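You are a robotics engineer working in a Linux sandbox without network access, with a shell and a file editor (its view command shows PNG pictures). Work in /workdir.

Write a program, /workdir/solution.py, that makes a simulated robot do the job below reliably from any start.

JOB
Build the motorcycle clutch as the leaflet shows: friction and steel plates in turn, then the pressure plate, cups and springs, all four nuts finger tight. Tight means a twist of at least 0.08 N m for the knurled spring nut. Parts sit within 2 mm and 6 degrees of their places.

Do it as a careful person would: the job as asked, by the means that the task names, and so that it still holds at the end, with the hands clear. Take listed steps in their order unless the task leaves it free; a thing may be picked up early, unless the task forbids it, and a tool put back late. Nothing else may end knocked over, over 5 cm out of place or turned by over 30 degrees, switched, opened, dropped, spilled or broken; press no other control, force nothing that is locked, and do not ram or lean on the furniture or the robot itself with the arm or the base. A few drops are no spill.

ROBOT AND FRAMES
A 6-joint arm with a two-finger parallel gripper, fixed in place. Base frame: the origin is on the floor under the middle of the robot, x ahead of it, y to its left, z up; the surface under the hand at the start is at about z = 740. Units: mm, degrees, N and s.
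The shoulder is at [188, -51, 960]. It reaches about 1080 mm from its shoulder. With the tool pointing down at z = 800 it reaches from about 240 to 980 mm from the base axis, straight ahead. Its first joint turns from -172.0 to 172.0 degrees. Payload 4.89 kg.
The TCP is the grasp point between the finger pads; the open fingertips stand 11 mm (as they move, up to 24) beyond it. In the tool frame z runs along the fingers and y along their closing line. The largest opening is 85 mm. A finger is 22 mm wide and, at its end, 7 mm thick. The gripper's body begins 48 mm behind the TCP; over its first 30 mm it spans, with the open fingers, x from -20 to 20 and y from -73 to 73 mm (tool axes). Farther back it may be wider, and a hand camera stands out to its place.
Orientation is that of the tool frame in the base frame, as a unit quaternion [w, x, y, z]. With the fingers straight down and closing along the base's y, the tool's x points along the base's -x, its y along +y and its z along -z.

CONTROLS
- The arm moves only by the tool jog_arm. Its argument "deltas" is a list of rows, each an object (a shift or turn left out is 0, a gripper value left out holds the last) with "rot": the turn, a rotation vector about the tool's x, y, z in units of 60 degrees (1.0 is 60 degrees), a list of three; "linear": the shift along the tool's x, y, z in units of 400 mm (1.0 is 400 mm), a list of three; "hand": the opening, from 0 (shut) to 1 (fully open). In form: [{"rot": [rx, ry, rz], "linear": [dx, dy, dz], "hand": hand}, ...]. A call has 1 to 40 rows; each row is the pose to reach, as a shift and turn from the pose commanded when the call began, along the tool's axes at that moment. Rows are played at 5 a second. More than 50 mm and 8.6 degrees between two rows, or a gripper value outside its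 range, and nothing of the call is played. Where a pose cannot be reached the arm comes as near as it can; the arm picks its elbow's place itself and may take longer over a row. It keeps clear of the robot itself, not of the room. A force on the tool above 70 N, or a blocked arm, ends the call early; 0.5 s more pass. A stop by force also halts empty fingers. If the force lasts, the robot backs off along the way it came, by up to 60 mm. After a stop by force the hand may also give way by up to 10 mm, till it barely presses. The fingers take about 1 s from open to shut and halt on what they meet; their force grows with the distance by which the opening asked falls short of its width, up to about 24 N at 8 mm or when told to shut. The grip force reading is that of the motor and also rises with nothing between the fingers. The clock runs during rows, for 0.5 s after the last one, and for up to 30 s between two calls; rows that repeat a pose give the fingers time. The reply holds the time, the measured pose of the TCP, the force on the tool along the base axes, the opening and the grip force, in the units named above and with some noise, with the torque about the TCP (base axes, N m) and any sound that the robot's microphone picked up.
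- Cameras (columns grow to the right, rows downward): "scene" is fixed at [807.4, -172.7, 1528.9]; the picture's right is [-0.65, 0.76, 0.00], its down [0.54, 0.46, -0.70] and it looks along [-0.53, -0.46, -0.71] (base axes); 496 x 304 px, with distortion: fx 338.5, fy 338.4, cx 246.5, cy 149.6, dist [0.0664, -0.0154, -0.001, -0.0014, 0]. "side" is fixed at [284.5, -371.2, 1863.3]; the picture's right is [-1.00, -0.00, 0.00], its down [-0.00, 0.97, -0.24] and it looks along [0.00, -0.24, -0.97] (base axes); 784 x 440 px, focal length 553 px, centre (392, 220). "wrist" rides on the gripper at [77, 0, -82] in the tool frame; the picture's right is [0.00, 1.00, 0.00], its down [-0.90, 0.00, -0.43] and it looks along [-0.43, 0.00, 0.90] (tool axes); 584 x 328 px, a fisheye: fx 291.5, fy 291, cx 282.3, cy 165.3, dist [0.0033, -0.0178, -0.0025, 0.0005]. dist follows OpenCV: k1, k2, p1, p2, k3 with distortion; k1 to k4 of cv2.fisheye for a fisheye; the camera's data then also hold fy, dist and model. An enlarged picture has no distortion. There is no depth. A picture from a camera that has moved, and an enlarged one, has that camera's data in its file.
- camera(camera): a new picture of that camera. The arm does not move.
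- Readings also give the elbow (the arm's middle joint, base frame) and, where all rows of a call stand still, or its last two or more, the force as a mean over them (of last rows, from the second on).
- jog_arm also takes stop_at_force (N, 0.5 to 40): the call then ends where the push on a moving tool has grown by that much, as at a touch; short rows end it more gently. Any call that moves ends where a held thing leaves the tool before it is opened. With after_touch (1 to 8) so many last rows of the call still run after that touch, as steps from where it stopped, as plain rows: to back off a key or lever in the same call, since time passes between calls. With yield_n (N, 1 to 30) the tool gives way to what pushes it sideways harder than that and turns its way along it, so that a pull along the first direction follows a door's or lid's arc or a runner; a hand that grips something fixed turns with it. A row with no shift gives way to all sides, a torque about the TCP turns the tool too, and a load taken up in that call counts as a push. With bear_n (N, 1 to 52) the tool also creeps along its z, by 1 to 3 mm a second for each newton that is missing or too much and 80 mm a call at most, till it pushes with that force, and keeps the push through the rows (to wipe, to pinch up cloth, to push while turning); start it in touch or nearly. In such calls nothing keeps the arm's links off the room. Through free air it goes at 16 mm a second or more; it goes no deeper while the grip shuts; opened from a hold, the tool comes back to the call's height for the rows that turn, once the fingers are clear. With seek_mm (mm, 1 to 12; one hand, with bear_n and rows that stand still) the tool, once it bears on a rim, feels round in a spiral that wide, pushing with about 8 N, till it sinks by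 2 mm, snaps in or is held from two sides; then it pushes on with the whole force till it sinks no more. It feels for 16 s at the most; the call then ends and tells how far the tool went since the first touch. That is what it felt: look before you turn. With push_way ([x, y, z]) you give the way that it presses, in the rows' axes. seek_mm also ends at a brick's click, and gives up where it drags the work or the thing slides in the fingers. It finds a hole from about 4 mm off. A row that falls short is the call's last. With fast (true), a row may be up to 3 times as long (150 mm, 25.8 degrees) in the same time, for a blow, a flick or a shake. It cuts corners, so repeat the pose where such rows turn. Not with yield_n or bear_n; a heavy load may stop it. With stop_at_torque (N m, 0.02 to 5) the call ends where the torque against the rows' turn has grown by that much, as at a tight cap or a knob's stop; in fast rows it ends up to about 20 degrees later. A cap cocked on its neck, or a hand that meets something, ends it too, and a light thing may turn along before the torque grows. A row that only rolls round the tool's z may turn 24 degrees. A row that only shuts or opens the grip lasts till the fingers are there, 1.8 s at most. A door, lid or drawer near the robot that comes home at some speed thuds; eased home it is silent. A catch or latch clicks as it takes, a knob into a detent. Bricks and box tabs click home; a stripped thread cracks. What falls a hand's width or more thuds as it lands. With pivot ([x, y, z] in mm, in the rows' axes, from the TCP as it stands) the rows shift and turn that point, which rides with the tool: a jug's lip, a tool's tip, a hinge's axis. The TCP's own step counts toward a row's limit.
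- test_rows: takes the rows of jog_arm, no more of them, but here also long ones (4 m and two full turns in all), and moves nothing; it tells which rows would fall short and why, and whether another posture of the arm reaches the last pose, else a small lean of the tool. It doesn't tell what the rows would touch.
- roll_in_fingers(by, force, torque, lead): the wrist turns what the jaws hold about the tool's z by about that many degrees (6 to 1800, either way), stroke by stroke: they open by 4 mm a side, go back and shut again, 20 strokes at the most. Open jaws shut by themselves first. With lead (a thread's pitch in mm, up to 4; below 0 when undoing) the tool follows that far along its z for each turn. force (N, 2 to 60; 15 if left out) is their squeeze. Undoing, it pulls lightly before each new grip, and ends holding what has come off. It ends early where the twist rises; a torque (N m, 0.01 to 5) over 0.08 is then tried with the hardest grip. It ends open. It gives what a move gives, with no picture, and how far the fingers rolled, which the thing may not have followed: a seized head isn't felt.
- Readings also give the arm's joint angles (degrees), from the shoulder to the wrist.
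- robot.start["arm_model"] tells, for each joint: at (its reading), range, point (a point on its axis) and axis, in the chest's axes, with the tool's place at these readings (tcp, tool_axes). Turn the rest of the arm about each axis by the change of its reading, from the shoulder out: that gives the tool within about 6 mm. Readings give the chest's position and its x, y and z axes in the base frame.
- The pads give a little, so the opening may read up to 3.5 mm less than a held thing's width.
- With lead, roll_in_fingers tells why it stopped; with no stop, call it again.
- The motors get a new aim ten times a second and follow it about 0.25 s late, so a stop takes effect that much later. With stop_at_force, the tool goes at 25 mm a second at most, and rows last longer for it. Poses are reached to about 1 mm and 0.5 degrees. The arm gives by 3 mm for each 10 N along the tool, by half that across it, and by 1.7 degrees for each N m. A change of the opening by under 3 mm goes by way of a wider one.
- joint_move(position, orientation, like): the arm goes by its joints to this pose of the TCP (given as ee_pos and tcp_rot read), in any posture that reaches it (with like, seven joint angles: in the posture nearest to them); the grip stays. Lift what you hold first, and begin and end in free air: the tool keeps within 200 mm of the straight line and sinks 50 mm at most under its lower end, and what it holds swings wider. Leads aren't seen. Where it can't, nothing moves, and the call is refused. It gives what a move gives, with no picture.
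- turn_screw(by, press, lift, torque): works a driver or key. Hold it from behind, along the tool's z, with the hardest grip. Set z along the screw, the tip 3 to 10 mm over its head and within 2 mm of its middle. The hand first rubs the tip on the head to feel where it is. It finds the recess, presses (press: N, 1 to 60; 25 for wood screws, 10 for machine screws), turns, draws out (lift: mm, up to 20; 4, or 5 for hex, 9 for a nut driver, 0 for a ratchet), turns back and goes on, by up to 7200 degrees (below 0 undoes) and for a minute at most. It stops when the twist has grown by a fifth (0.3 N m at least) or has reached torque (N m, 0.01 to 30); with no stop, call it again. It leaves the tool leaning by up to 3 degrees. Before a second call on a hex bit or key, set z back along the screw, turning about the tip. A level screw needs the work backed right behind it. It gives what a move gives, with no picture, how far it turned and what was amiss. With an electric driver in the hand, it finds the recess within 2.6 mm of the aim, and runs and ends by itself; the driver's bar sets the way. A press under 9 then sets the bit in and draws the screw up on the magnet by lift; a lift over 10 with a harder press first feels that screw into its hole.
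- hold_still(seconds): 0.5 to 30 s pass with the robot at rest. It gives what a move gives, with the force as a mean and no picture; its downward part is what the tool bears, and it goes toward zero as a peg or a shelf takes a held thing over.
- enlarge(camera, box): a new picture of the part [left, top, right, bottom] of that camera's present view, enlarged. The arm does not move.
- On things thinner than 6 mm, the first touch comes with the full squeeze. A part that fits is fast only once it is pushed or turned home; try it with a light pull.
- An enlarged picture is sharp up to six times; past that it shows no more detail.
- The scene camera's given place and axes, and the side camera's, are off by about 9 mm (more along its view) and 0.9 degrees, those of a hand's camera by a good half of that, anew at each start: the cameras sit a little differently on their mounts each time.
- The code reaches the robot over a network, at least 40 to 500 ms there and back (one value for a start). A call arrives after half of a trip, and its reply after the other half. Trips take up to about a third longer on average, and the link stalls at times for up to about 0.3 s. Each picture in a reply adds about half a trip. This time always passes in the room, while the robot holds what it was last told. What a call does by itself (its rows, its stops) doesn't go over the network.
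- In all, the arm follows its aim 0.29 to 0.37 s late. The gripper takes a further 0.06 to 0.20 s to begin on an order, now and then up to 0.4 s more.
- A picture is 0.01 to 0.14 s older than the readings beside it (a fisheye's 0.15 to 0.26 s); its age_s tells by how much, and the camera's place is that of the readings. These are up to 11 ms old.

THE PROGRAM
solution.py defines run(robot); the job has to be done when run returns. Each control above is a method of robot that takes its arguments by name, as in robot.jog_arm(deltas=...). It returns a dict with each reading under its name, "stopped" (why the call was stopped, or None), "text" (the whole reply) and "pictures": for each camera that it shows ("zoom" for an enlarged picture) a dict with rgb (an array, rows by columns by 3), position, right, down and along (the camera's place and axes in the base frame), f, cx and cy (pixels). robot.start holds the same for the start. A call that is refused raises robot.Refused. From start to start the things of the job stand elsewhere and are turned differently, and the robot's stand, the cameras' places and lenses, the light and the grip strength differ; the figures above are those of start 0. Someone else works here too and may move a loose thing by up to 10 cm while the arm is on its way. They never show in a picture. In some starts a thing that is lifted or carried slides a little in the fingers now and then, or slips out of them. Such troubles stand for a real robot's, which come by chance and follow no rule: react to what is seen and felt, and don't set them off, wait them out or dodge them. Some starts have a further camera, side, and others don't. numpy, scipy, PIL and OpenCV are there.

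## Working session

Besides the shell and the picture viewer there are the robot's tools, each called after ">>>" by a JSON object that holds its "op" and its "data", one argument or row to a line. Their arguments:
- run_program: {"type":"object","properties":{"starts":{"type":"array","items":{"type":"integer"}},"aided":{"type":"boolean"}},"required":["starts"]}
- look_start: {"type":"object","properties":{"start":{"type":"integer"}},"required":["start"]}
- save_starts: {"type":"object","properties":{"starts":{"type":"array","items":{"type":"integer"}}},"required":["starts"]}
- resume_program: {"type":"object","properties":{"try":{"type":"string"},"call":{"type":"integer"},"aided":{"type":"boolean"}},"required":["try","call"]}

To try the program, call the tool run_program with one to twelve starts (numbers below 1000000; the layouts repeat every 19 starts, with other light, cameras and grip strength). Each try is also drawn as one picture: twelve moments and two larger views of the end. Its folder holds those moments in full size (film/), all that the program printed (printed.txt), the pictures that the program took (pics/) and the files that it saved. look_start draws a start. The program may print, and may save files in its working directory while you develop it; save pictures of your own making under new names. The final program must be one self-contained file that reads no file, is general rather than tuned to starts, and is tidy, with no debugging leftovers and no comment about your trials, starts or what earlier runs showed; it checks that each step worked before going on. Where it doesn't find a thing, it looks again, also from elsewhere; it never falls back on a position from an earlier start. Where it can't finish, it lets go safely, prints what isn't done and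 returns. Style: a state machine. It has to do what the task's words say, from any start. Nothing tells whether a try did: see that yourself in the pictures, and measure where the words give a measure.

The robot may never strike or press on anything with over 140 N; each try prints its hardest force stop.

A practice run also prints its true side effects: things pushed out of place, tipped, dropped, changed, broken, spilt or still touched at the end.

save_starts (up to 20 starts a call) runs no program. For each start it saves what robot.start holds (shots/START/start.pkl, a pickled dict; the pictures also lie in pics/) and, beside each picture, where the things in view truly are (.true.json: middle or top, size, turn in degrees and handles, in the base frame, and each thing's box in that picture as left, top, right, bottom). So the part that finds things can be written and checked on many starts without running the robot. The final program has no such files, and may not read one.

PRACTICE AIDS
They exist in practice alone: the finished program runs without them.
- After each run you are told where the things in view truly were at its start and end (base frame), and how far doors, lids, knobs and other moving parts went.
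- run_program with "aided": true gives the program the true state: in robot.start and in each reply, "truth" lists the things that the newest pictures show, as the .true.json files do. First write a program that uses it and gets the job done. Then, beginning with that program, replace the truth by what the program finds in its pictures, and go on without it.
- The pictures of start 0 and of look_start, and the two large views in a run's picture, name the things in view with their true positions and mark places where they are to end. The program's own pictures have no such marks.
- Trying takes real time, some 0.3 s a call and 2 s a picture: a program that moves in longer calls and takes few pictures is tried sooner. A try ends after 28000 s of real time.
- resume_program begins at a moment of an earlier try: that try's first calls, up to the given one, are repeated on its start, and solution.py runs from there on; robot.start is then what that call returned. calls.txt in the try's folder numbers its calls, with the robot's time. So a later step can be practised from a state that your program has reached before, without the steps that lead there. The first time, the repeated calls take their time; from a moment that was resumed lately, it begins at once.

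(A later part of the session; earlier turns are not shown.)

```bash
cd /workdir; cat src/10_geometry.py src/20_robot_model.py src/30_vision.py
```

```text
"""Builds the motorcycle clutch: plates, pressure plate, cups, springs and nuts.

The hand camera is calibrated on the clutch basket; every part is then found by fitting its
edges in enlarged pictures, on the bench, in the fingers and again in its place.
Units are mm, degrees, N and N m; poses are 4 x 4 matrices in the base frame.
"""
import copy
import itertools

import cv2
import numpy as np
from scipy.optimize import least_squares
from scipy.spatial import cKDTree
from scipy.spatial.transform import Rotation

UP = np.array([0.0, 0.0, 1.0])
ROUGH_BENCH_Z = 740.0


class Trouble(Exception):
    """A step did not work; the state machine looks again and has another go."""


# ---------------------------------------------------------------- geometry

def turn(vector):
    return Rotation.from_rotvec(vector, degrees=True).as_matrix()


def turn_vector(matrix):
    return Rotation.from_matrix(matrix).as_rotvec(degrees=True)


def rot_z(angle):
    return turn([0.0, 0.0, angle])


def heading(angle):
    return np.array([np.cos(np.radians(angle)), np.sin(np.radians(angle)), 0.0])


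def bearing(vector):
    return float(np.degrees(np.arctan2(vector[1], vector[0])))


def wrap(angle, period=360.0):
    return (angle + period / 2) % period - period / 2


def pose(position=(0.0, 0.0, 0.0), rotation=None):
    frame = np.eye(4)
    frame[:3, 3] = position
    if rotation is not None:
        frame[:3, :3] = rotation
    return frame


def inverse(frame):
    return pose(-frame[:3, :3].T @ frame[:3, 3], frame[:3, :3].T)


def apply(frame, points):
    return np.asarray(points, float) @ frame[:3, :3].T + frame[:3, 3]


def shifted(frame, offset):
    return pose(frame[:3, 3] + offset, frame[:3, :3])


def nudged(frame, step):
    """The pose after a step: a shift and a turn about its own origin, both in base axes."""
    return pose(frame[:3, 3] + step[:3], turn(step[3:]) @ frame[:3, :3])


def step_between(a, b):
    return np.r_[b[:3, 3] - a[:3, 3], turn_vector(b[:3, :3] @ a[:3, :3].T)]


def tilt_of(frame):
    return float(np.degrees(np.arccos(np.clip(frame[2, 2], -1, 1))))


def yaw_of(frame):
    return bearing([frame[0, 0] + frame[1, 1], frame[1, 0] - frame[0, 1]])


def span(a, b):
    """Horizontal distance between two points."""
    return float(np.hypot(a[0] - b[0], a[1] - b[1]))


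def between(a, b, share):
    rotation = a[:3, :3] @ turn(turn_vector(a[:3, :3].T @ b[:3, :3]) * share)
    return pose(a[:3, 3] + (b[:3, 3] - a[:3, 3]) * share, rotation)


def tool_down(yaw, lean=0.0):
    """Tool axes with the fingers down, closing across `yaw`, leaning about the closing line."""
    return rot_z(yaw) @ np.diag([-1.0, 1.0, -1.0]) @ turn([0.0, lean, 0.0])


# ---------------------------------------------------------------- the robot's shape and reach

SHOULDER = np.array([60.0, 0.0, 960.0])
UPPER_ARM, FOREARM, SIDE_OFFSET, WRIST_OFFSET, TOOL_LENGTH = 425.0, 392.0, 134.0, 100.0, 242.0
POST = np.array([-97.0, -168.0])
MAX_OPENING, FINGER_HALF = 85.0, 11.0


def tip_length(opening):
    """How far the fingertips stand beyond the TCP."""
    return 11.0 + np.sqrt(57.5 ** 2 - (opening / 2 - 5.5) ** 2) - 44.1


def finger_boxes(opening):
    """The gripper as boxes (half width, inner y, outer y, near z, far z) of its +y side."""
    y, tip = opening / 2, tip_length(opening)
    return [(11.0, y, y + 7.5, tip - 38, tip),
            (8.0, y, y + 15.0, tip - 38, tip - 6),
            (20.0, max(y - 8, 0.0), y + 24.0, tip - 60, tip - 36),
            (15.0, y, 0.5 * y + 52.0, tip - 85, tip - 43)]


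def hand_boxes(opening, squeezed):
    """The same for the whole hand, with the room that the fingers close over, as (low, high)."""
    reach = tip_length(squeezed) - tip_length(opening)
    boxes = [[(-half, min(inner, squeezed / 2), near), (half, outer, far + reach)]
             for half, inner, outer, near, far in finger_boxes(opening)]
    return np.array(boxes + [[(-38, -73, -80), (38, 73, -48)], [(50, -30, -115), (105, 30, -65)],
                             [(-65, -65, -310), (65, 65, -80)]], float)


def box_corners(boxes):
    """The corners of the boxes and of their mirror images in y."""
    corners = np.array([corner for box in boxes for corner in itertools.product(*box.T)])
    return np.vstack([corners, corners * [1, -1, 1]])


def arm_coordinates(frames):
    """Per pose: first joint, wrist radius, TCP height, two leans and the last joint."""
    frames = np.asarray(frames).reshape(-1, 4, 4)
    x, z = frames[:, :3, 0], frames[:, :3, 2]
    wrist = frames[:, :3, 3] - z * TOOL_LENGTH - SHOULDER
    radius = np.sqrt(np.maximum(wrist[:, 0] ** 2 + wrist[:, 1] ** 2 - SIDE_OFFSET ** 2, 1.0))
    first = np.arctan2(wrist[:, 1], wrist[:, 0]) - np.arctan2(SIDE_OFFSET, radius)
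    outward = np.stack([np.cos(first), np.sin(first), 0 * first], 1)
    left = np.cross(UP, outward)
    link = np.cross(z, left)
    link /= np.linalg.norm(link, axis=1, keepdims=True)
    pitch = np.arctan2(link[:, 2], (link * outward).sum(1))
    roll = np.arcsin(np.clip((z * left).sum(1), -1, 1))
    last = np.arctan2((np.cross(x, link) * z).sum(1), -(link * x).sum(1))
    return np.stack([np.degrees(first), radius, frames[:, 2, 3],
                     np.degrees(pitch), np.degrees(roll), np.degrees(last)], 1)


def frames_from(coordinates):
    """The inverse of arm_coordinates."""
    first, radius, height, pitch, roll, last = np.atleast_2d(coordinates).T
    base = Rotation.from_euler('z', first[:, None], degrees=True).as_matrix()
    hand = Rotation.from_euler('YXZ', np.stack([-pitch, -roll, last], 1), degrees=True).as_matrix()
    frames = np.tile(np.eye(4), (len(first), 1, 1))
    frames[:, :3, :3] = base @ tool_down(0) @ hand
    frames[:, :3, 3] = (SHOULDER + base[:, :, 0] * radius[:, None] + base[:, :, 1] * SIDE_OFFSET
                        + frames[:, :3, 2] * TOOL_LENGTH)
    frames[:, 2, 3] = height
    return frames


def reach_margin(frames):
    """Per pose, roughly in mm: room to the arm's limits and to the post on its stand."""
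    frames = np.asarray(frames).reshape(-1, 4, 4)
    first, radius, height, pitch, _, last = arm_coordinates(frames).T
    out = radius - WRIST_OFFSET * np.cos(np.radians(pitch))
    up = (height - frames[:, 2, 2] * TOOL_LENGTH - SHOULDER[2]
          - WRIST_OFFSET * np.sin(np.radians(pitch)))
    distance = np.hypot(out, up)
    cosine = (UPPER_ARM ** 2 + distance ** 2 - FOREARM ** 2) / (2 * UPPER_ARM * distance)
    elbow = UPPER_ARM * np.cos(np.arctan2(up, out) + np.arccos(np.clip(cosine, -1, 1)))
    share = np.linspace(0, 1, 15)
    along = elbow[:, None] + (out - elbow)[:, None] * share
    post = POST - SHOULDER[:2]
    c, s = np.cos(np.radians(first))[:, None], np.sin(np.radians(first))[:, None]
    gap = np.hypot(post[0] * c + post[1] * s - along, post[1] * c - post[0] * s - 7.0)
    past_post = (gap - 102.0 - 10.0 * np.minimum(1, 8 * share)).min(1)
    return np.min([past_post, UPPER_ARM + FOREARM - 7.0 - distance, out - 160.0,
                   2 * (168.0 - abs(last)), 5 * (first + 142.0), 5 * (165.0 - first)], 0)


# ---------------------------------------------------------------- pictures

def camera_frame(picture):
    axes = np.stack([picture['right'], picture['down'], picture['along']], 1).astype(float)
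    u, _, v = np.linalg.svd(axes)
    return pose(np.asarray(picture['position'], float), u @ v)


def lens_project(picture, points):
    """Pixels of points given in the camera's own frame."""
    x, y, z = points[..., 0], points[..., 1], points[..., 2]
    k = picture.get('dist')
    if picture.get('model') == 'fisheye':
        radius = np.maximum(np.hypot(x, y), 1e-9)
        angle = np.arctan2(radius, z)
        scale = angle * np.polyval([k[3], k[2], k[1], k[0], 1.0], angle ** 2) / radius
    else:
        scale = 1 / np.maximum(z, 1e-3)
        if k is not None:
            square = np.minimum((x * x + y * y) * scale ** 2, 1.5)
            scale = scale * (1 + k[0] * square + k[1] * square ** 2)
    return np.stack([picture['cx'] + picture['f'] * x * scale,
                     picture['cy'] + picture.get('fy', picture['f']) * y * scale], -1)


def sample(image, pixels, border=cv2.BORDER_REPLICATE):
    pixels = np.asarray(pixels, np.float32)
    grid = pixels if pixels.ndim == 3 else pixels[None]
    values = cv2.remap(image, grid[..., 0], grid[..., 1], cv2.INTER_LINEAR, borderMode=border)
    return values if pixels.ndim == 3 else values[0]


class View:
    """A picture with its camera's pose; for the hand camera also with the tool's pose."""

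    def __init__(self, picture, mount_error=None, tool=None, opening=0.0, tint=1.0):
        self.picture = picture
        self.given = camera_frame(picture)
        self.camera = self.given if mount_error is None else self.given @ mount_error
        self.tool = tool
        self.opening = opening
        balanced = np.minimum(np.asarray(picture['rgb']) / tint, 255 / np.max(tint))
        self.rgb = cv2.GaussianBlur(balanced.astype(np.float32), (0, 0), 0.7)
        self.free = self._outside_hand()
        self._fields = {}

    def _outside_hand(self):
        free = np.zeros(self.rgb.shape[:2], np.uint8)
        free[2:-2, 2:-2] = 1
        if self.tool is not None:
            for (half, inner, outer, near, far), side in itertools.product(
                    finger_boxes(self.opening), (-1, 1)):
                corners = itertools.product((-half, half + 1), (side * (inner - 0.5), side * (outer + 1)),
                                            (near, far + 0.5))
                pixels = np.clip(self.project(apply(self.tool, list(corners))), -2e4, 2e4)
                cv2.fillConvexPoly(free, cv2.convexHull(pixels.astype(np.int32)), 0)
        return free

    @property
    def origin(self):
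        return self.camera[:3, 3]

    def from_tool(self):
        """The same view with the tool frame in place of the base frame."""
        view = copy.copy(self)
        view.camera, view.tool = inverse(self.tool) @ self.camera, np.eye(4)
        return view

    def edge_field(self, blur):
        """Per pixel, the way an edge runs there (as a doubled angle), scaled by its clarity."""
        level = int(round(2 * np.log2(max(blur, 0.5))))
        if not self._fields:
            light = cv2.GaussianBlur(np.log(self.rgb + 20), (0, 0), 0.8)
            gx, gy = cv2.Sobel(light, -1, 1, 0) / 8, cv2.Sobel(light, -1, 0, 1) / 8
            size = (gx * gx + gy * gy).mean(2) + 0.02 ** 2
            self._fields[None] = (np.dstack([(gx * gx - gy * gy).mean(2), (2 * gx * gy).mean(2)])
                                  * (self.free / size)[..., None])
        if level not in self._fields:
            self._fields[level] = cv2.GaussianBlur(self._fields[None], (0, 0), 2 ** (level / 2))
        return self._fields[level]

    def project(self, points):
        return lens_project(self.picture, (np.asarray(points, float) - self.origin) @ self.camera[:3, :3])

    def pixels_per_mm(self, point):
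        return self.picture['f'] / max((point - self.origin) @ self.camera[:3, 2], 1.0)

    def sees(self, points):
        return sample(self.free, self.project(points), cv2.BORDER_CONSTANT) > 0

    def hues(self, points):
        return hues(sample(self.rgb, self.project(points)))


class Chart:
    """A view redrawn as seen from straight above a plane."""

    def __init__(self, view, frame, half, step):
        self.frame, self.step = frame, step
        self.count = int(half / step)
        ticks = np.arange(-self.count, self.count + 1) * step
        self.x, self.y = np.meshgrid(ticks, ticks)
        pixels = view.project(apply(frame, np.stack([self.x, self.y, 0 * self.x], -1)))
        shrink = step * view.pixels_per_mm(frame[:3, 3])
        source = cv2.GaussianBlur(view.rgb, (0, 0), 0.4 * shrink) if shrink > 1.5 else view.rgb
        self.rgb = sample(source, pixels)
        self.seen = sample(view.free, pixels, cv2.BORDER_CONSTANT) > 0

    def grid(self, half):
        ticks = np.arange(-int(half / self.step), int(half / self.step) + 1) * self.step
        return np.meshgrid(ticks, ticks)


def correlate(image, kernel):
    return cv2.filter2D(image.astype(np.float32), -1, kernel.astype(np.float32),
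                        borderType=cv2.BORDER_CONSTANT)


def peaks(score, floor, spacing):
    """(score, row, column) of the local maxima, best first."""
    size = 2 * int(spacing) + 1
    rows, columns = np.nonzero((score >= cv2.dilate(score, np.ones((size, size)))) & (score > floor))
    return sorted(zip(score[rows, columns].tolist(), rows, columns), reverse=True)


def shares(rgb):
    """Each channel's share of the brightness."""
    return np.moveaxis((rgb + 4) / (rgb.sum(-1, keepdims=True) + 12), -1, 0)


def hues(rgb):
    """How much redder than green and how much greener than blue, and how light."""
    red, green, blue = np.moveaxis(rgb + 4, -1, 0)
    return np.log(red / green), np.log(green / blue), green


def soft(value, low, high):
    return np.clip((value - low) / (high - low), 0, 1)


# ---------------------------------------------------------------- edge models and their fitting

def arc(radius, z, start=0.0, end=360.0, count=48):
    """Edge samples, each a point and its tangent."""
    angle = np.radians(start + (end - start) * (np.arange(count) + 0.5) / count)
    c, s, way = np.cos(angle), np.sin(angle), np.sign(end - start)
    return np.stack([radius * c, radius * s, 0 * c + z, -s * way, c * way, 0 * c], 1)


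def line(start, end, count):
    start, way = np.array(start, float), np.subtract(end, start)
    points = start + np.outer((np.arange(count) + 0.5) / count, way)
    return np.hstack([points, np.tile(way / np.linalg.norm(way), (count, 1))])


def moved(frame, edges):
    return np.hstack([apply(frame, edges[:, :3]), edges[:, 3:] @ frame[:3, :3].T])


def around(edges, count, start=0.0):
    edges = np.vstack(edges)
    return np.vstack([moved(pose(rotation=rot_z(start + 360 * k / count)), edges) for k in range(count)])


def edge_pixels(view, edges):
    """Where the edge samples lie in the picture, and their normals there."""
    pixels = view.project(edges[:, :3])
    way = view.project(edges[:, :3] + 0.1 * edges[:, 3:]) - pixels
    way /= np.maximum(np.linalg.norm(way, axis=1, keepdims=True), 1e-9)
    return pixels, np.stack([-way[:, 1], way[:, 0]], 1)


def find_edges(view, edges, reach):
    """Seeks each edge along its normal: the pixels found, the normals, and which were found."""
    pixels, normals = edge_pixels(view, edges)
    steps = np.arange(-np.ceil(reach) - 1.5, np.ceil(reach) + 1.51, 0.5)
    across = pixels[:, None] + normals[:, None] * steps[None, :, None]
    along = (normals[:, ::-1] * [1, -1])[:, None]
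    profile = sum(sample(view.rgb, across + along * offset) for offset in (-1.5, 0, 1.5)) / 3
    change, steps = profile[:, 2:] - profile[:, :-2], steps[1:-1]
    strength = np.linalg.norm(change, axis=2)
    middle = strength[:, 1:-1]
    crest = (middle >= strength[:, :-2]) & (middle >= strength[:, 2:])
    best = np.argmax(crest * np.sqrt(middle) * np.exp(-0.5 * (steps[1:-1] / reach) ** 2), 1) + 1
    rows = np.arange(len(best))
    before, top, after = (strength[rows, best + k] for k in (-1, 0, 1))
    offset = steps[best] + 0.25 * (before - after) / np.minimum(before - 2 * top + after, -1e-6)
    found = crest[rows, best - 1] & (top > 3.0 + 0.01 * profile.mean((1, 2)))
    return pixels + normals * np.where(found, offset, 0)[:, None], normals, found


def doubled(normals):
    return np.stack([normals[:, 0] ** 2 - normals[:, 1] ** 2, 2 * normals[:, 0] * normals[:, 1]], 1)


def facing_edges(view, model, frame):
    return model.edges(apply(inverse(frame), view.origin))


def stepped_pixels(view, points, frame, steps):
    """Where points that ride on `frame` show after each of these small steps."""
    pixels = view.project(points)
    ways = [unit + 0 * points for unit in np.eye(3)]
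    ways += [np.cross(np.radians(unit), points - frame[:3, 3]) for unit in np.eye(3)]
    return pixels + np.tensordot(steps, np.stack([view.project(points + way) - pixels for way in ways]), 1)


def edge_support(view, model, frame, steps, blur):
    """How well the picture bears out the model, for each small step from `frame`."""
    edges = moved(frame, facing_edges(view, model, frame))
    edges = edges[::1 + len(edges) // 300]
    values = sample(view.edge_field(blur), stepped_pixels(view, edges[:, :3], frame, steps), cv2.BORDER_CONSTANT)
    support = values.reshape(len(steps), -1) @ doubled(edge_pixels(view, edges)[1]).ravel() / len(edges)
    if hasattr(model, 'halo'):
        halo = apply(frame, model.halo(apply(inverse(frame), view.origin)))
        support -= model.has_colour(*hues(sample(view.rgb, stepped_pixels(view, halo, frame, steps)))).mean(1)
    return support


def sweep(view, model, frame, offsets, blur=1.0):
    """The same for shifts of any length."""
    edges = moved(frame, facing_edges(view, model, frame))
    edges = edges[::1 + len(edges) // 120]
    values = sample(view.edge_field(blur), view.project(edges[None, :, :3] + offsets[:, None]),
                    cv2.BORDER_CONSTANT)
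    return values.reshape(len(offsets), -1) @ doubled(edge_pixels(view, edges)[1]).ravel() / len(edges)


def search_pose(view, model, start, sigma, rounds=8, draws=400):
    """Seeks the pose within about `sigma` (mm, degrees) of `start` by narrowing random draws."""
    random = np.random.default_rng(0)
    sigma = np.asarray(sigma, float)
    mean, spread = np.zeros(6), np.diag(sigma ** 2)
    scale = view.pixels_per_mm(start[:3, 3])
    for k in range(rounds):
        steps = random.multivariate_normal(np.zeros(6), spread, draws * (4 if k == 0 else 1))
        blur = np.clip(0.25 * scale * np.sqrt(spread[0, 0] + spread[1, 1]), 0.7, 4.0)
        score = edge_support(view, model, nudged(start, mean), steps, blur)
        score -= 0.002 * (((mean + steps) / sigma) ** 2).sum(1)
        best = steps[np.argsort(-score)[:24]]
        weight = np.linspace(1, 0.1, len(best)) ** 2
        mean = mean + np.average(best, 0, weight)
        spread = 0.9 * np.cov(best.T, aweights=weight) + 0.1 * spread
    return nudged(start, mean)


class EdgeMatch:
    """A model's visible edges, each paired with the nearest edge of a picture."""

    def __init__(self, view, model, frame, reach):
        edges = facing_edges(view, model, frame)
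        seen = view.sees(apply(frame, edges[:, :3]))
        self.view, self.edges, self.in_view = view, edges[seen], seen.mean()
        self.scale = view.pixels_per_mm(frame[:3, 3])
        self.window = max(1.5, reach * max(self.scale, 2.0))
        if len(self.edges) < 12:
            self.edges = edges
        self.target, self.normals, found = find_edges(view, moved(frame, self.edges), self.window)
        self.found = found & (seen.sum() >= 12)

    def misfit(self, frame):
        return ((self.view.project(apply(frame, self.edges[:, :3])) - self.target) * self.normals).sum(1)

    def agreement(self, frame):
        return float(np.mean(self.found & (abs(self.misfit(frame)) < max(0.9, 0.3 * self.scale))))


def fit_pose(views, model, start, sigma):
    """Fits a model's pose to the views, `sigma` (mm, degrees) holding it to `start`.

    Returns the pose and the share of the visible edges that agree with it in the last view.
    """
    frame = search_pose(views[-1], model, start, sigma)
    step = step_between(start, frame)
    prior = 1 / np.square(sigma)
    for reach in (0.9, 0.6, 0.5):
        matches = [EdgeMatch(view, model, frame, reach) for view in views]
        for _ in range(3):
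            curve, pull = np.diag(prior), prior * step
            trials = [nudged(start, step + 0.01 * unit) for unit in np.eye(6)]
            for match in matches:
                error = match.misfit(frame)
                slope = np.stack([match.misfit(trial) - error for trial in trials]) / 0.01
                weight = match.found / (1 + (error / (0.6 * match.window)) ** 2) ** 2 / max(match.scale, 2.0)
                curve, pull = curve + (slope * weight) @ slope.T, pull + (slope * weight) @ error
            step = step - np.linalg.solve(curve, pull)
            frame = nudged(start, step)
    return frame, matches[-1].agreement(frame)
```

```bash
cd /workdir; cat src/40_basket.py src/50_parts.py
```

```text
# ---------------------------------------------------------------- the basket (origin on the bench)

FLOOR_Z, HUB_Z, WALL_Z, STUD_Z = 32.1, 55.1, 61.6, 81.8
WALL_IN, WALL_OUT, SLOT_HALF = 65.35, 70.4, 7.35
HUB_IN, GROOVE_R, SPLINE_R, GROOVE_HALF = 42.65, 45.45, 49.2, 5.5
BASE_HALF, BASE_Z, GEAR_R, GEAR_Z, STUD_CIRCLE = 75.0, 7.0, 80.0, 27.0, 31.0


def inside_basket(points):
    x, y, z = points[..., 0], points[..., 1], points[..., 2]
    r = np.hypot(x, y)
    aside = abs(r * np.sin(np.radians(wrap(np.degrees(np.arctan2(y, x)), 45.0))))
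    skin = 0.3
    top = WALL_Z - 0.5 - 2 * np.maximum(0, np.maximum(WALL_IN + 2 - r, SLOT_HALF + 2.5 - aside))
    wall = (r > WALL_IN + skin) & (aside > SLOT_HALF + skin) & (z < top)
    spline = (r < SPLINE_R - skin) & (aside > GROOVE_HALF + skin) & (z < HUB_Z - 2.5)
    hub = (r > HUB_IN + skin) & (z < HUB_Z - skin) & ((r < GROOVE_R - skin) | spline)
    corner = STUD_CIRCLE / np.sqrt(2)
    stud = (np.hypot(abs(x) - corner, abs(y) - corner) < 3.3) & (z < STUD_Z - 1)
    return (r < WALL_OUT - skin) & (wall | (z < FLOOR_Z - skin)) | hub | stud


def unhidden(edges, eye, solid, length=110.0):
    """The edges that `solid`, a test on points, does not hide from the eye."""
    way = eye - edges[:, :3]
    way /= np.linalg.norm(way, axis=1, keepdims=True)
    marks = np.arange(0.9, length, 0.9)[None, :, None]
    return edges[~solid(edges[:, None, :3] + way[:, None] * marks).any(1)]


class Basket:
    def __init__(self):
        outer, inner = (np.sqrt(r * r - SLOT_HALF ** 2) for r in (WALL_OUT, WALL_IN))
        spline = np.sqrt(SPLINE_R ** 2 - GROOVE_HALF ** 2)
        sector = [arc(WALL_IN, FLOOR_Z + 0.2, 8, 37, 8), arc(WALL_OUT, FLOOR_Z, -4.5, 4.5, 3),
                  arc(SPLINE_R, FLOOR_Z + 0.4, 8.5, 36.5, 6), arc(HUB_IN, HUB_Z, 0, 45, 8),
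                  arc(GROOVE_R, HUB_Z, -4, 4, 2)]
        for side in (-1, 1):
            slot, groove = side * SLOT_HALF, side * GROOVE_HALF
            sector += [line((outer, slot, 35), (outer, slot, 55), 4),
                       line((inner, slot, 35), (inner, slot, 55), 4),
                       line((spline, groove, 35), (spline, groove, 51), 3),
                       line((65.5, slot, FLOOR_Z), (69, slot, FLOOR_Z), 2)]
        self.all = np.vstack([around(sector, 8), arc(5.55, 47.7, count=16),
                              around([arc(1.8, STUD_Z, count=8) + [STUD_CIRCLE, 0, 0, 0, 0, 0]], 4, 45)])

    def edges(self, eye):
        return unhidden(self.all, eye, inside_basket)


def spot_basket(view, middle, half, step):
    """Places where a dark hub stands on a blue square amid wood: (score, pose), best first."""
    chart = Chart(view, pose([middle[0], middle[1], ROUGH_BENCH_Z + BASE_Z]), half, step)
    hub = Chart(view, pose([middle[0], middle[1], ROUGH_BENCH_Z + 45]), half, step)
    red, green, blue = shares(chart.rgb)
    light = chart.rgb.mean(2)
    x, y = chart.grid(150)
    r = np.hypot(x, y)

    def mean_over(image, zone):
        return correlate(image * chart.seen, zone) / np.maximum(correlate(chart.seen, zone), 0.3 * zone.sum())

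    level = mean_over(light, (r > 110) & (r < 150)) + 1
    wood = soft(red - blue, 0.04, 0.1)
    plate = soft(blue - red, 0.0, 0.12) * soft(blue - green, 0.0, 0.06) * soft(light / level, 0.9, 0.7)
    dark = soft(mean_over(hub.rgb.mean(2), (r > 18) & (r < 42)) / level, 0.75, 0.35)
    evidence = dark * mean_over(plate, (r > 75) & (r < 103)) * mean_over(wood, (r > 105) & (r < 140)) * hub.seen
    found = []
    for _, row, column in peaks(np.maximum(evidence, 0), 0.004, 80 / step)[:5]:
        near = (np.hypot(chart.x - chart.x[row, column], chart.y - chart.y[row, column]) < 20) * dark
        best = (0.0, None)
        for yaw in np.arange(0, 90, 3.0):
            c, s, _ = heading(yaw)
            square = np.maximum(abs(x * c + y * s), abs(y * c - x * s))
            corners = (square < BASE_HALF) & (r > GEAR_R)
            border = (square > BASE_HALF + 2) & (square < BASE_HALF + 14) & (r > GEAR_R)
            window = np.s_[max(row - len(x), 0):row + len(x), max(column - len(x), 0):column + len(x)]
            score = near[window] * correlate((plate - 0.2 * wood)[window] * chart.seen[window],
                                             corners / corners.sum() - border / border.sum())
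            at = np.unravel_index(score.argmax(), score.shape)
            if score[at] > best[0]:
                place = apply(chart.frame, [chart.x[window][at], chart.y[window][at], -BASE_Z])
                best = (score[at], pose(place, rot_z(yaw)))
        if best[1] is not None:
            found.append((best[0] * np.sqrt(evidence[row, column]), best[1]))
    return sorted(found, key=lambda entry: -entry[0])


def tint_of(views, fits):
    """The camera's colour cast, from the basket's bare metal floor."""
    colours = np.vstack([sample(view.rgb, view.project(apply(fit, unhidden(
        arc(57.0, FLOOR_Z), apply(inverse(fit), view.origin), inside_basket)[:, :3])))
        for view, fit in zip(views, fits)])
    return np.median(colours / colours.mean(1, keepdims=True), 0)


def solve_mount(views, fits, model):
    """The hand camera's mount error and the basket's pose that explain all the views."""
    start = pose(fits[0][:3, 3], rot_z(yaw_of(fits[0])))
    sets = [model.edges(apply(inverse(fit), view.origin)) for view, fit in zip(views, fits)]
    sets = [edges[view.sees(apply(fit, edges[:, :3]))] for view, fit, edges in zip(views, fits, sets)]

    def unpack(v):
        return pose(v[:3], turn(v[3:6])), nudged(start, np.r_[v[6:9], 0, 0, v[9]])

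    def misfit(v):
        error, basket = unpack(v)
        parts = [v[:6] / [12, 12, 12, 2, 2, 2]]
        for view, edges, (target, normals, found) in zip(views, sets, matches):
            local = apply(inverse(view.given @ error) @ basket, edges[:, :3])
            parts.append(((lens_project(view.picture, local) - target) * normals).sum(1)[found])
        return np.concatenate(parts)

    values = np.zeros(10)
    for scale in (3.0, 0.6, 0.5):
        matches = [find_edges(view, moved(fit, edges), 2.0) for view, fit, edges in zip(views, fits, sets)]
        result = least_squares(misfit, values, loss='soft_l1' if scale > 1 else 'cauchy', f_scale=scale)
        values = result.x
        error, basket = unpack(values)
        fits = [view.camera @ inverse(view.given @ error) @ basket for view in views]
    return error, basket, float(np.median(abs(result.fun)))


# ---------------------------------------------------------------- the parts (origin under their middle)

def ring_points(inner, outer, z, spacing=2.5):
    radii = np.linspace(inner, outer, 1 + int(np.ceil((outer - inner) / spacing)))
    return np.vstack([arc(r, z, count=max(1, int(2 * np.pi * r / spacing)))[:, :3] for r in radii])


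def tube_points(radius, low, high, spacing=2.5):
    heights = np.linspace(low, high, 1 + int(np.ceil((high - low) / spacing)))
    return np.vstack([ring_points(radius, radius, z, spacing) for z in heights])


def copies(points, count, start=0.0):
    return np.vstack([points @ rot_z(start + 360 * k / count).T for k in range(count)])


class Kind:
    """What is known of one sort of part: its shape, its colour and where the fingers hold it."""
    flips, lean_sink = False, 2.5
    sigma, seat_sigma, seat_slack = [1.5, 1.5, 2, 2, 2, 1.5], [1, 1, 4, 3, 3, 2], 1.6

    def colour(self, view, frame):
        """The share of the part's visible skin that has its colour."""
        points = apply(frame, self.patches(apply(inverse(frame), view.origin)))
        points = points[view.sees(points)] if len(points) else points
        if len(points) < 4:
            return 0.0
        return float(np.mean(self.has_colour(*view.hues(points))))

    @staticmethod
    def has_colour(redness, yellowness, light):
        return (abs(redness) < 0.06) & (abs(yellowness) < 0.11)


class Plate(Kind):
    period, flips, sinks = 45.0, True, (5.5, 4.0, 2.5, 1.0)

    def edges(self, eye):
        return self.outline

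    def patches(self, eye):
        return arc(57.0, self.height, count=24)[:, :3]

    def contacts(self):
        """Per grip, the point between the pads, with y along their closing line."""
        middle = pose([0.0, self.grip_radius, self.height / 2])
        return [pose(rotation=rot_z(45 * k)) @ middle @ pose(rotation=rot_z(side))
                for k in range(8) for side in (0, 180)]


class FrictionPlate(Plate):
    name, radius, height, width, grip_radius = 'friction plate', 70.0, 4.0, 19.7, 59.9

    def __init__(self):
        pad = [arc(63.2, 4.0, 2, 13, 3), arc(51.2, 4.0, 2, 13, 2)]
        pad += [line((53, side, 4.0), (62, side, 4.0), 2) for side in (-0.9, 0.9)]
        tab = [line((69.8, -5.5, 3.6), (69.8, 5.5, 3.6), 4)]
        tab += [line((64.5, side, 3.6), (69.3, side, 3.6), 3) for side in (-6.5, 6.5)]
        self.outline = np.vstack([around(pad, 24), around(tab, 8)])
        ends = np.array(list(itertools.product((66.0, 70.0), (-6.5, -2, 2, 6.5), [4.0])))
        self.shell = np.vstack([ring_points(50, 63.3, 4.0, 3.0), copies(ends, 8)])

    @staticmethod
    def has_colour(redness, yellowness, light):
        return (redness > 0.14) & (redness < 0.7) & (yellowness > 0.3 * redness) & (yellowness < 1.3 * redness)


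class SteelPlate(Plate):
    name, radius, height, width, grip_radius = 'steel plate', 63.0, 2.3, 16.4, 54.6

    def __init__(self):
        z = 1.1
        sector = [arc(62.95, z, 0, 45, 11), arc(50.1, z, 7, 38, 7), line((46.4, -4, z), (46.4, 4, z), 5)]
        sector += [line((46.8, side, z), (49.4, side, z), 3) for side in (-4.5, 4.5)]
        self.outline = around(sector, 8)
        ends = np.array(list(itertools.product([46.3], (-4.5, 0, 4.5), [2.3])))
        self.shell = np.vstack([ring_points(50, 63, 2.3, 3.0), copies(ends, 8)])


class Knob:
    """The hexagon on the pressure plate."""
    outline = around([line((8.6, -4, 15.6), (8.6, 4, 15.6), 5)], 6)

    def edges(self, eye):
        foot = around([line((9.3, -4.5, 4.2), (9.3, 4.5, 4.2), 4)], 6)
        outward = np.cross(foot[:, 3:], UP)
        return np.vstack([self.outline, foot[((eye - foot[:, :3]) * outward).sum(1) > 0]])


class PressurePlate(Kind):
    name, radius, height, width = 'pressure plate', 63.0, 22.0, 18.7
    period, sinks, lean_sink, disc, knob_top = 90.0, (4.5,), 0.3, 4.2, 15.7

    def __init__(self):
        hole = arc(10.85, self.disc, count=24) + [STUD_CIRCLE, 0, 0, 0, 0, 0]
        self.outline = np.vstack([arc(62.6, self.disc, count=96), around([hole], 4, 45)])
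        self.shell = np.vstack([ring_points(12, 63, self.disc, 3.5), tube_points(10.5, 8, self.knob_top),
                                ring_points(0, 8, self.knob_top), ring_points(0, 4, self.height)])

    def edges(self, eye):
        return unhidden(self.outline, eye, lambda p: (np.hypot(p[..., 0], p[..., 1]) < 11) & (p[..., 2] < 17), 40)

    def patches(self, eye):
        return arc(50.0, self.disc, count=24)[:, :3]

    @staticmethod
    def has_colour(redness, yellowness, light):
        return (redness > 0.25) & (yellowness < 0.3 * redness)

    def contacts(self):
        return [pose([0, 0, self.disc + 6.0], rot_z(30 + 60 * k)) for k in range(6)]


class Round(Kind):
    """A part with an axis of revolution: `tubes` (inner, outer, low, high) make up its body."""
    period = 15.0
    sigma, seat_sigma, seat_slack = [1, 1, 0.6, 0.5, 0.5, 0.1], [0.7, 0.7, 3, 0.5, 0.5, 0.1], 4.0

    def __init__(self):
        self.circles = np.vstack([arc(r, z, count=int(8 + 2.6 * r)) for r, z in self.rims])
        self.shell = np.vstack([part for inner, outer, low, high in self.tubes for part in
                                (tube_points(outer, low, high, 2.0), ring_points(0, outer, high),
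                                 ring_points(0, outer, low))])

    def solid(self, points):
        r, z = np.hypot(points[..., 0], points[..., 1]), points[..., 2]
        return np.any([(r > inner + 0.3) & (r < outer - 0.3) & (z > low + 0.2) & (z < high - 0.2)
                       for inner, outer, low, high in self.tubes], 0)

    def edges(self, eye):
        edges = [self.circles]
        off_axis = np.hypot(eye[0], eye[1])
        for radius, low, high in self.flanks:
            count = int((high - low) * off_axis / np.linalg.norm(eye) / 2)
            for side in (-1, 1) if count and off_axis > radius else ():
                foot = radius * heading(bearing(eye) + side * np.degrees(np.arccos(radius / off_axis)))
                edges.append(line(foot + low * UP, foot + high * UP, count))
        return unhidden(np.vstack(edges), eye, self.solid, 36)

    def patches(self, eye):
        points = np.vstack([arc(r, z, count=16) for r, z in self.skin])
        return unhidden(points, eye, self.solid, 36)[:, :3]

    def contacts(self):
        return [pose([0, 0, self.grip_height], rot_z(self.period * k)) for k in range(24)]


class Cup(Round):
    name, radius, height, width, grip_height, sinks = 'cup', 13.0, 20.1, 26.0, 19.2, (4.0,)
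    tubes = ((8.2, 10.1, 0.0, 18.9), (9.0, 13.0, 18.4, 20.1), (3.8, 10.1, 0.0, 1.7))
    rims = ((12.95, 20.1), (9.3, 20.1), (3.8, 1.7), (10.0, 0.5), (8.0, 1.7))
    flanks = ((10.1, 1.5, 17.5),)
    skin = ((11.2, 20.1), (6.0, 1.7), (7.0, 0.0))


class Spring(Round):
    name, radius, height, width, grip_height, sinks = 'spring', 7.8, 30.0, 15.6, 25.5, (4.5,)
    flips = True
    tubes = ((5.3, 7.8, 1.0, 29.0),)
    rims = ((7.7, 28.5), (5.4, 28.5), (7.6, 1.5), (5.4, 1.5))
    flanks = ((7.5, 2.0, 28.0),)
    skin = ((6.6, 29.0), (6.6, 1.0), (7.7, 22.0), (7.7, 15.0), (7.7, 8.0))

    def halo(self, eye):
        """Points just outside the outline. No coil shows there, which tells an end from the coils next to it."""
        side = bearing(eye)
        near, far = (0.0, self.height) if eye[2] > self.height / 2 else (self.height, 0.0)
        return np.vstack([arc(8.2, near, side - 70, side + 70, 12), arc(8.2, far, side + 110, side + 250, 12)])[:, :3]

    @staticmethod
    def has_colour(redness, yellowness, light):
        return (redness < -0.08) & (yellowness > 0.14)


class SpringTop(Spring):
    """What shows of a spring that stands in its cup."""
    rims, flanks, skin = Spring.rims[:2], ((7.5, 19.0, 28.0),), ((6.6, 29.0),)


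class Nut(Round):
    name, radius, height, width, grip_height, sinks = 'nut', 9.2, 12.2, 18.4, 8.8, (3.5,)
    flips, seat_sigma, seat_slack = True, [0.3, 0.3, 3, 0.3, 0.3, 0.1], 2.6
    tubes = ((3.3, 9.2, 1.0, 11.2), (3.6, 8.5, 0.0, 12.2))
    rims = ((8.5, 12.2), (3.7, 12.2), (8.9, 0.6), (3.7, 0.0))
    flanks = ((9.15, 1.5, 10.7),)
    skin = ((6.0, 12.2), (6.0, 0.0), (9.2, 6.0))

    @staticmethod
    def has_colour(redness, yellowness, light):
        return (redness > -0.06) & (yellowness > np.where(light > 215, 0.04, 0.36))


FRICTION, STEEL, PRESSURE = FrictionPlate(), SteelPlate(), PressurePlate()
CUP, SPRING, NUT = Cup(), Spring(), Nut()
BASKET, KNOB, SPRING_TOP = Basket(), Knob(), SpringTop()
```

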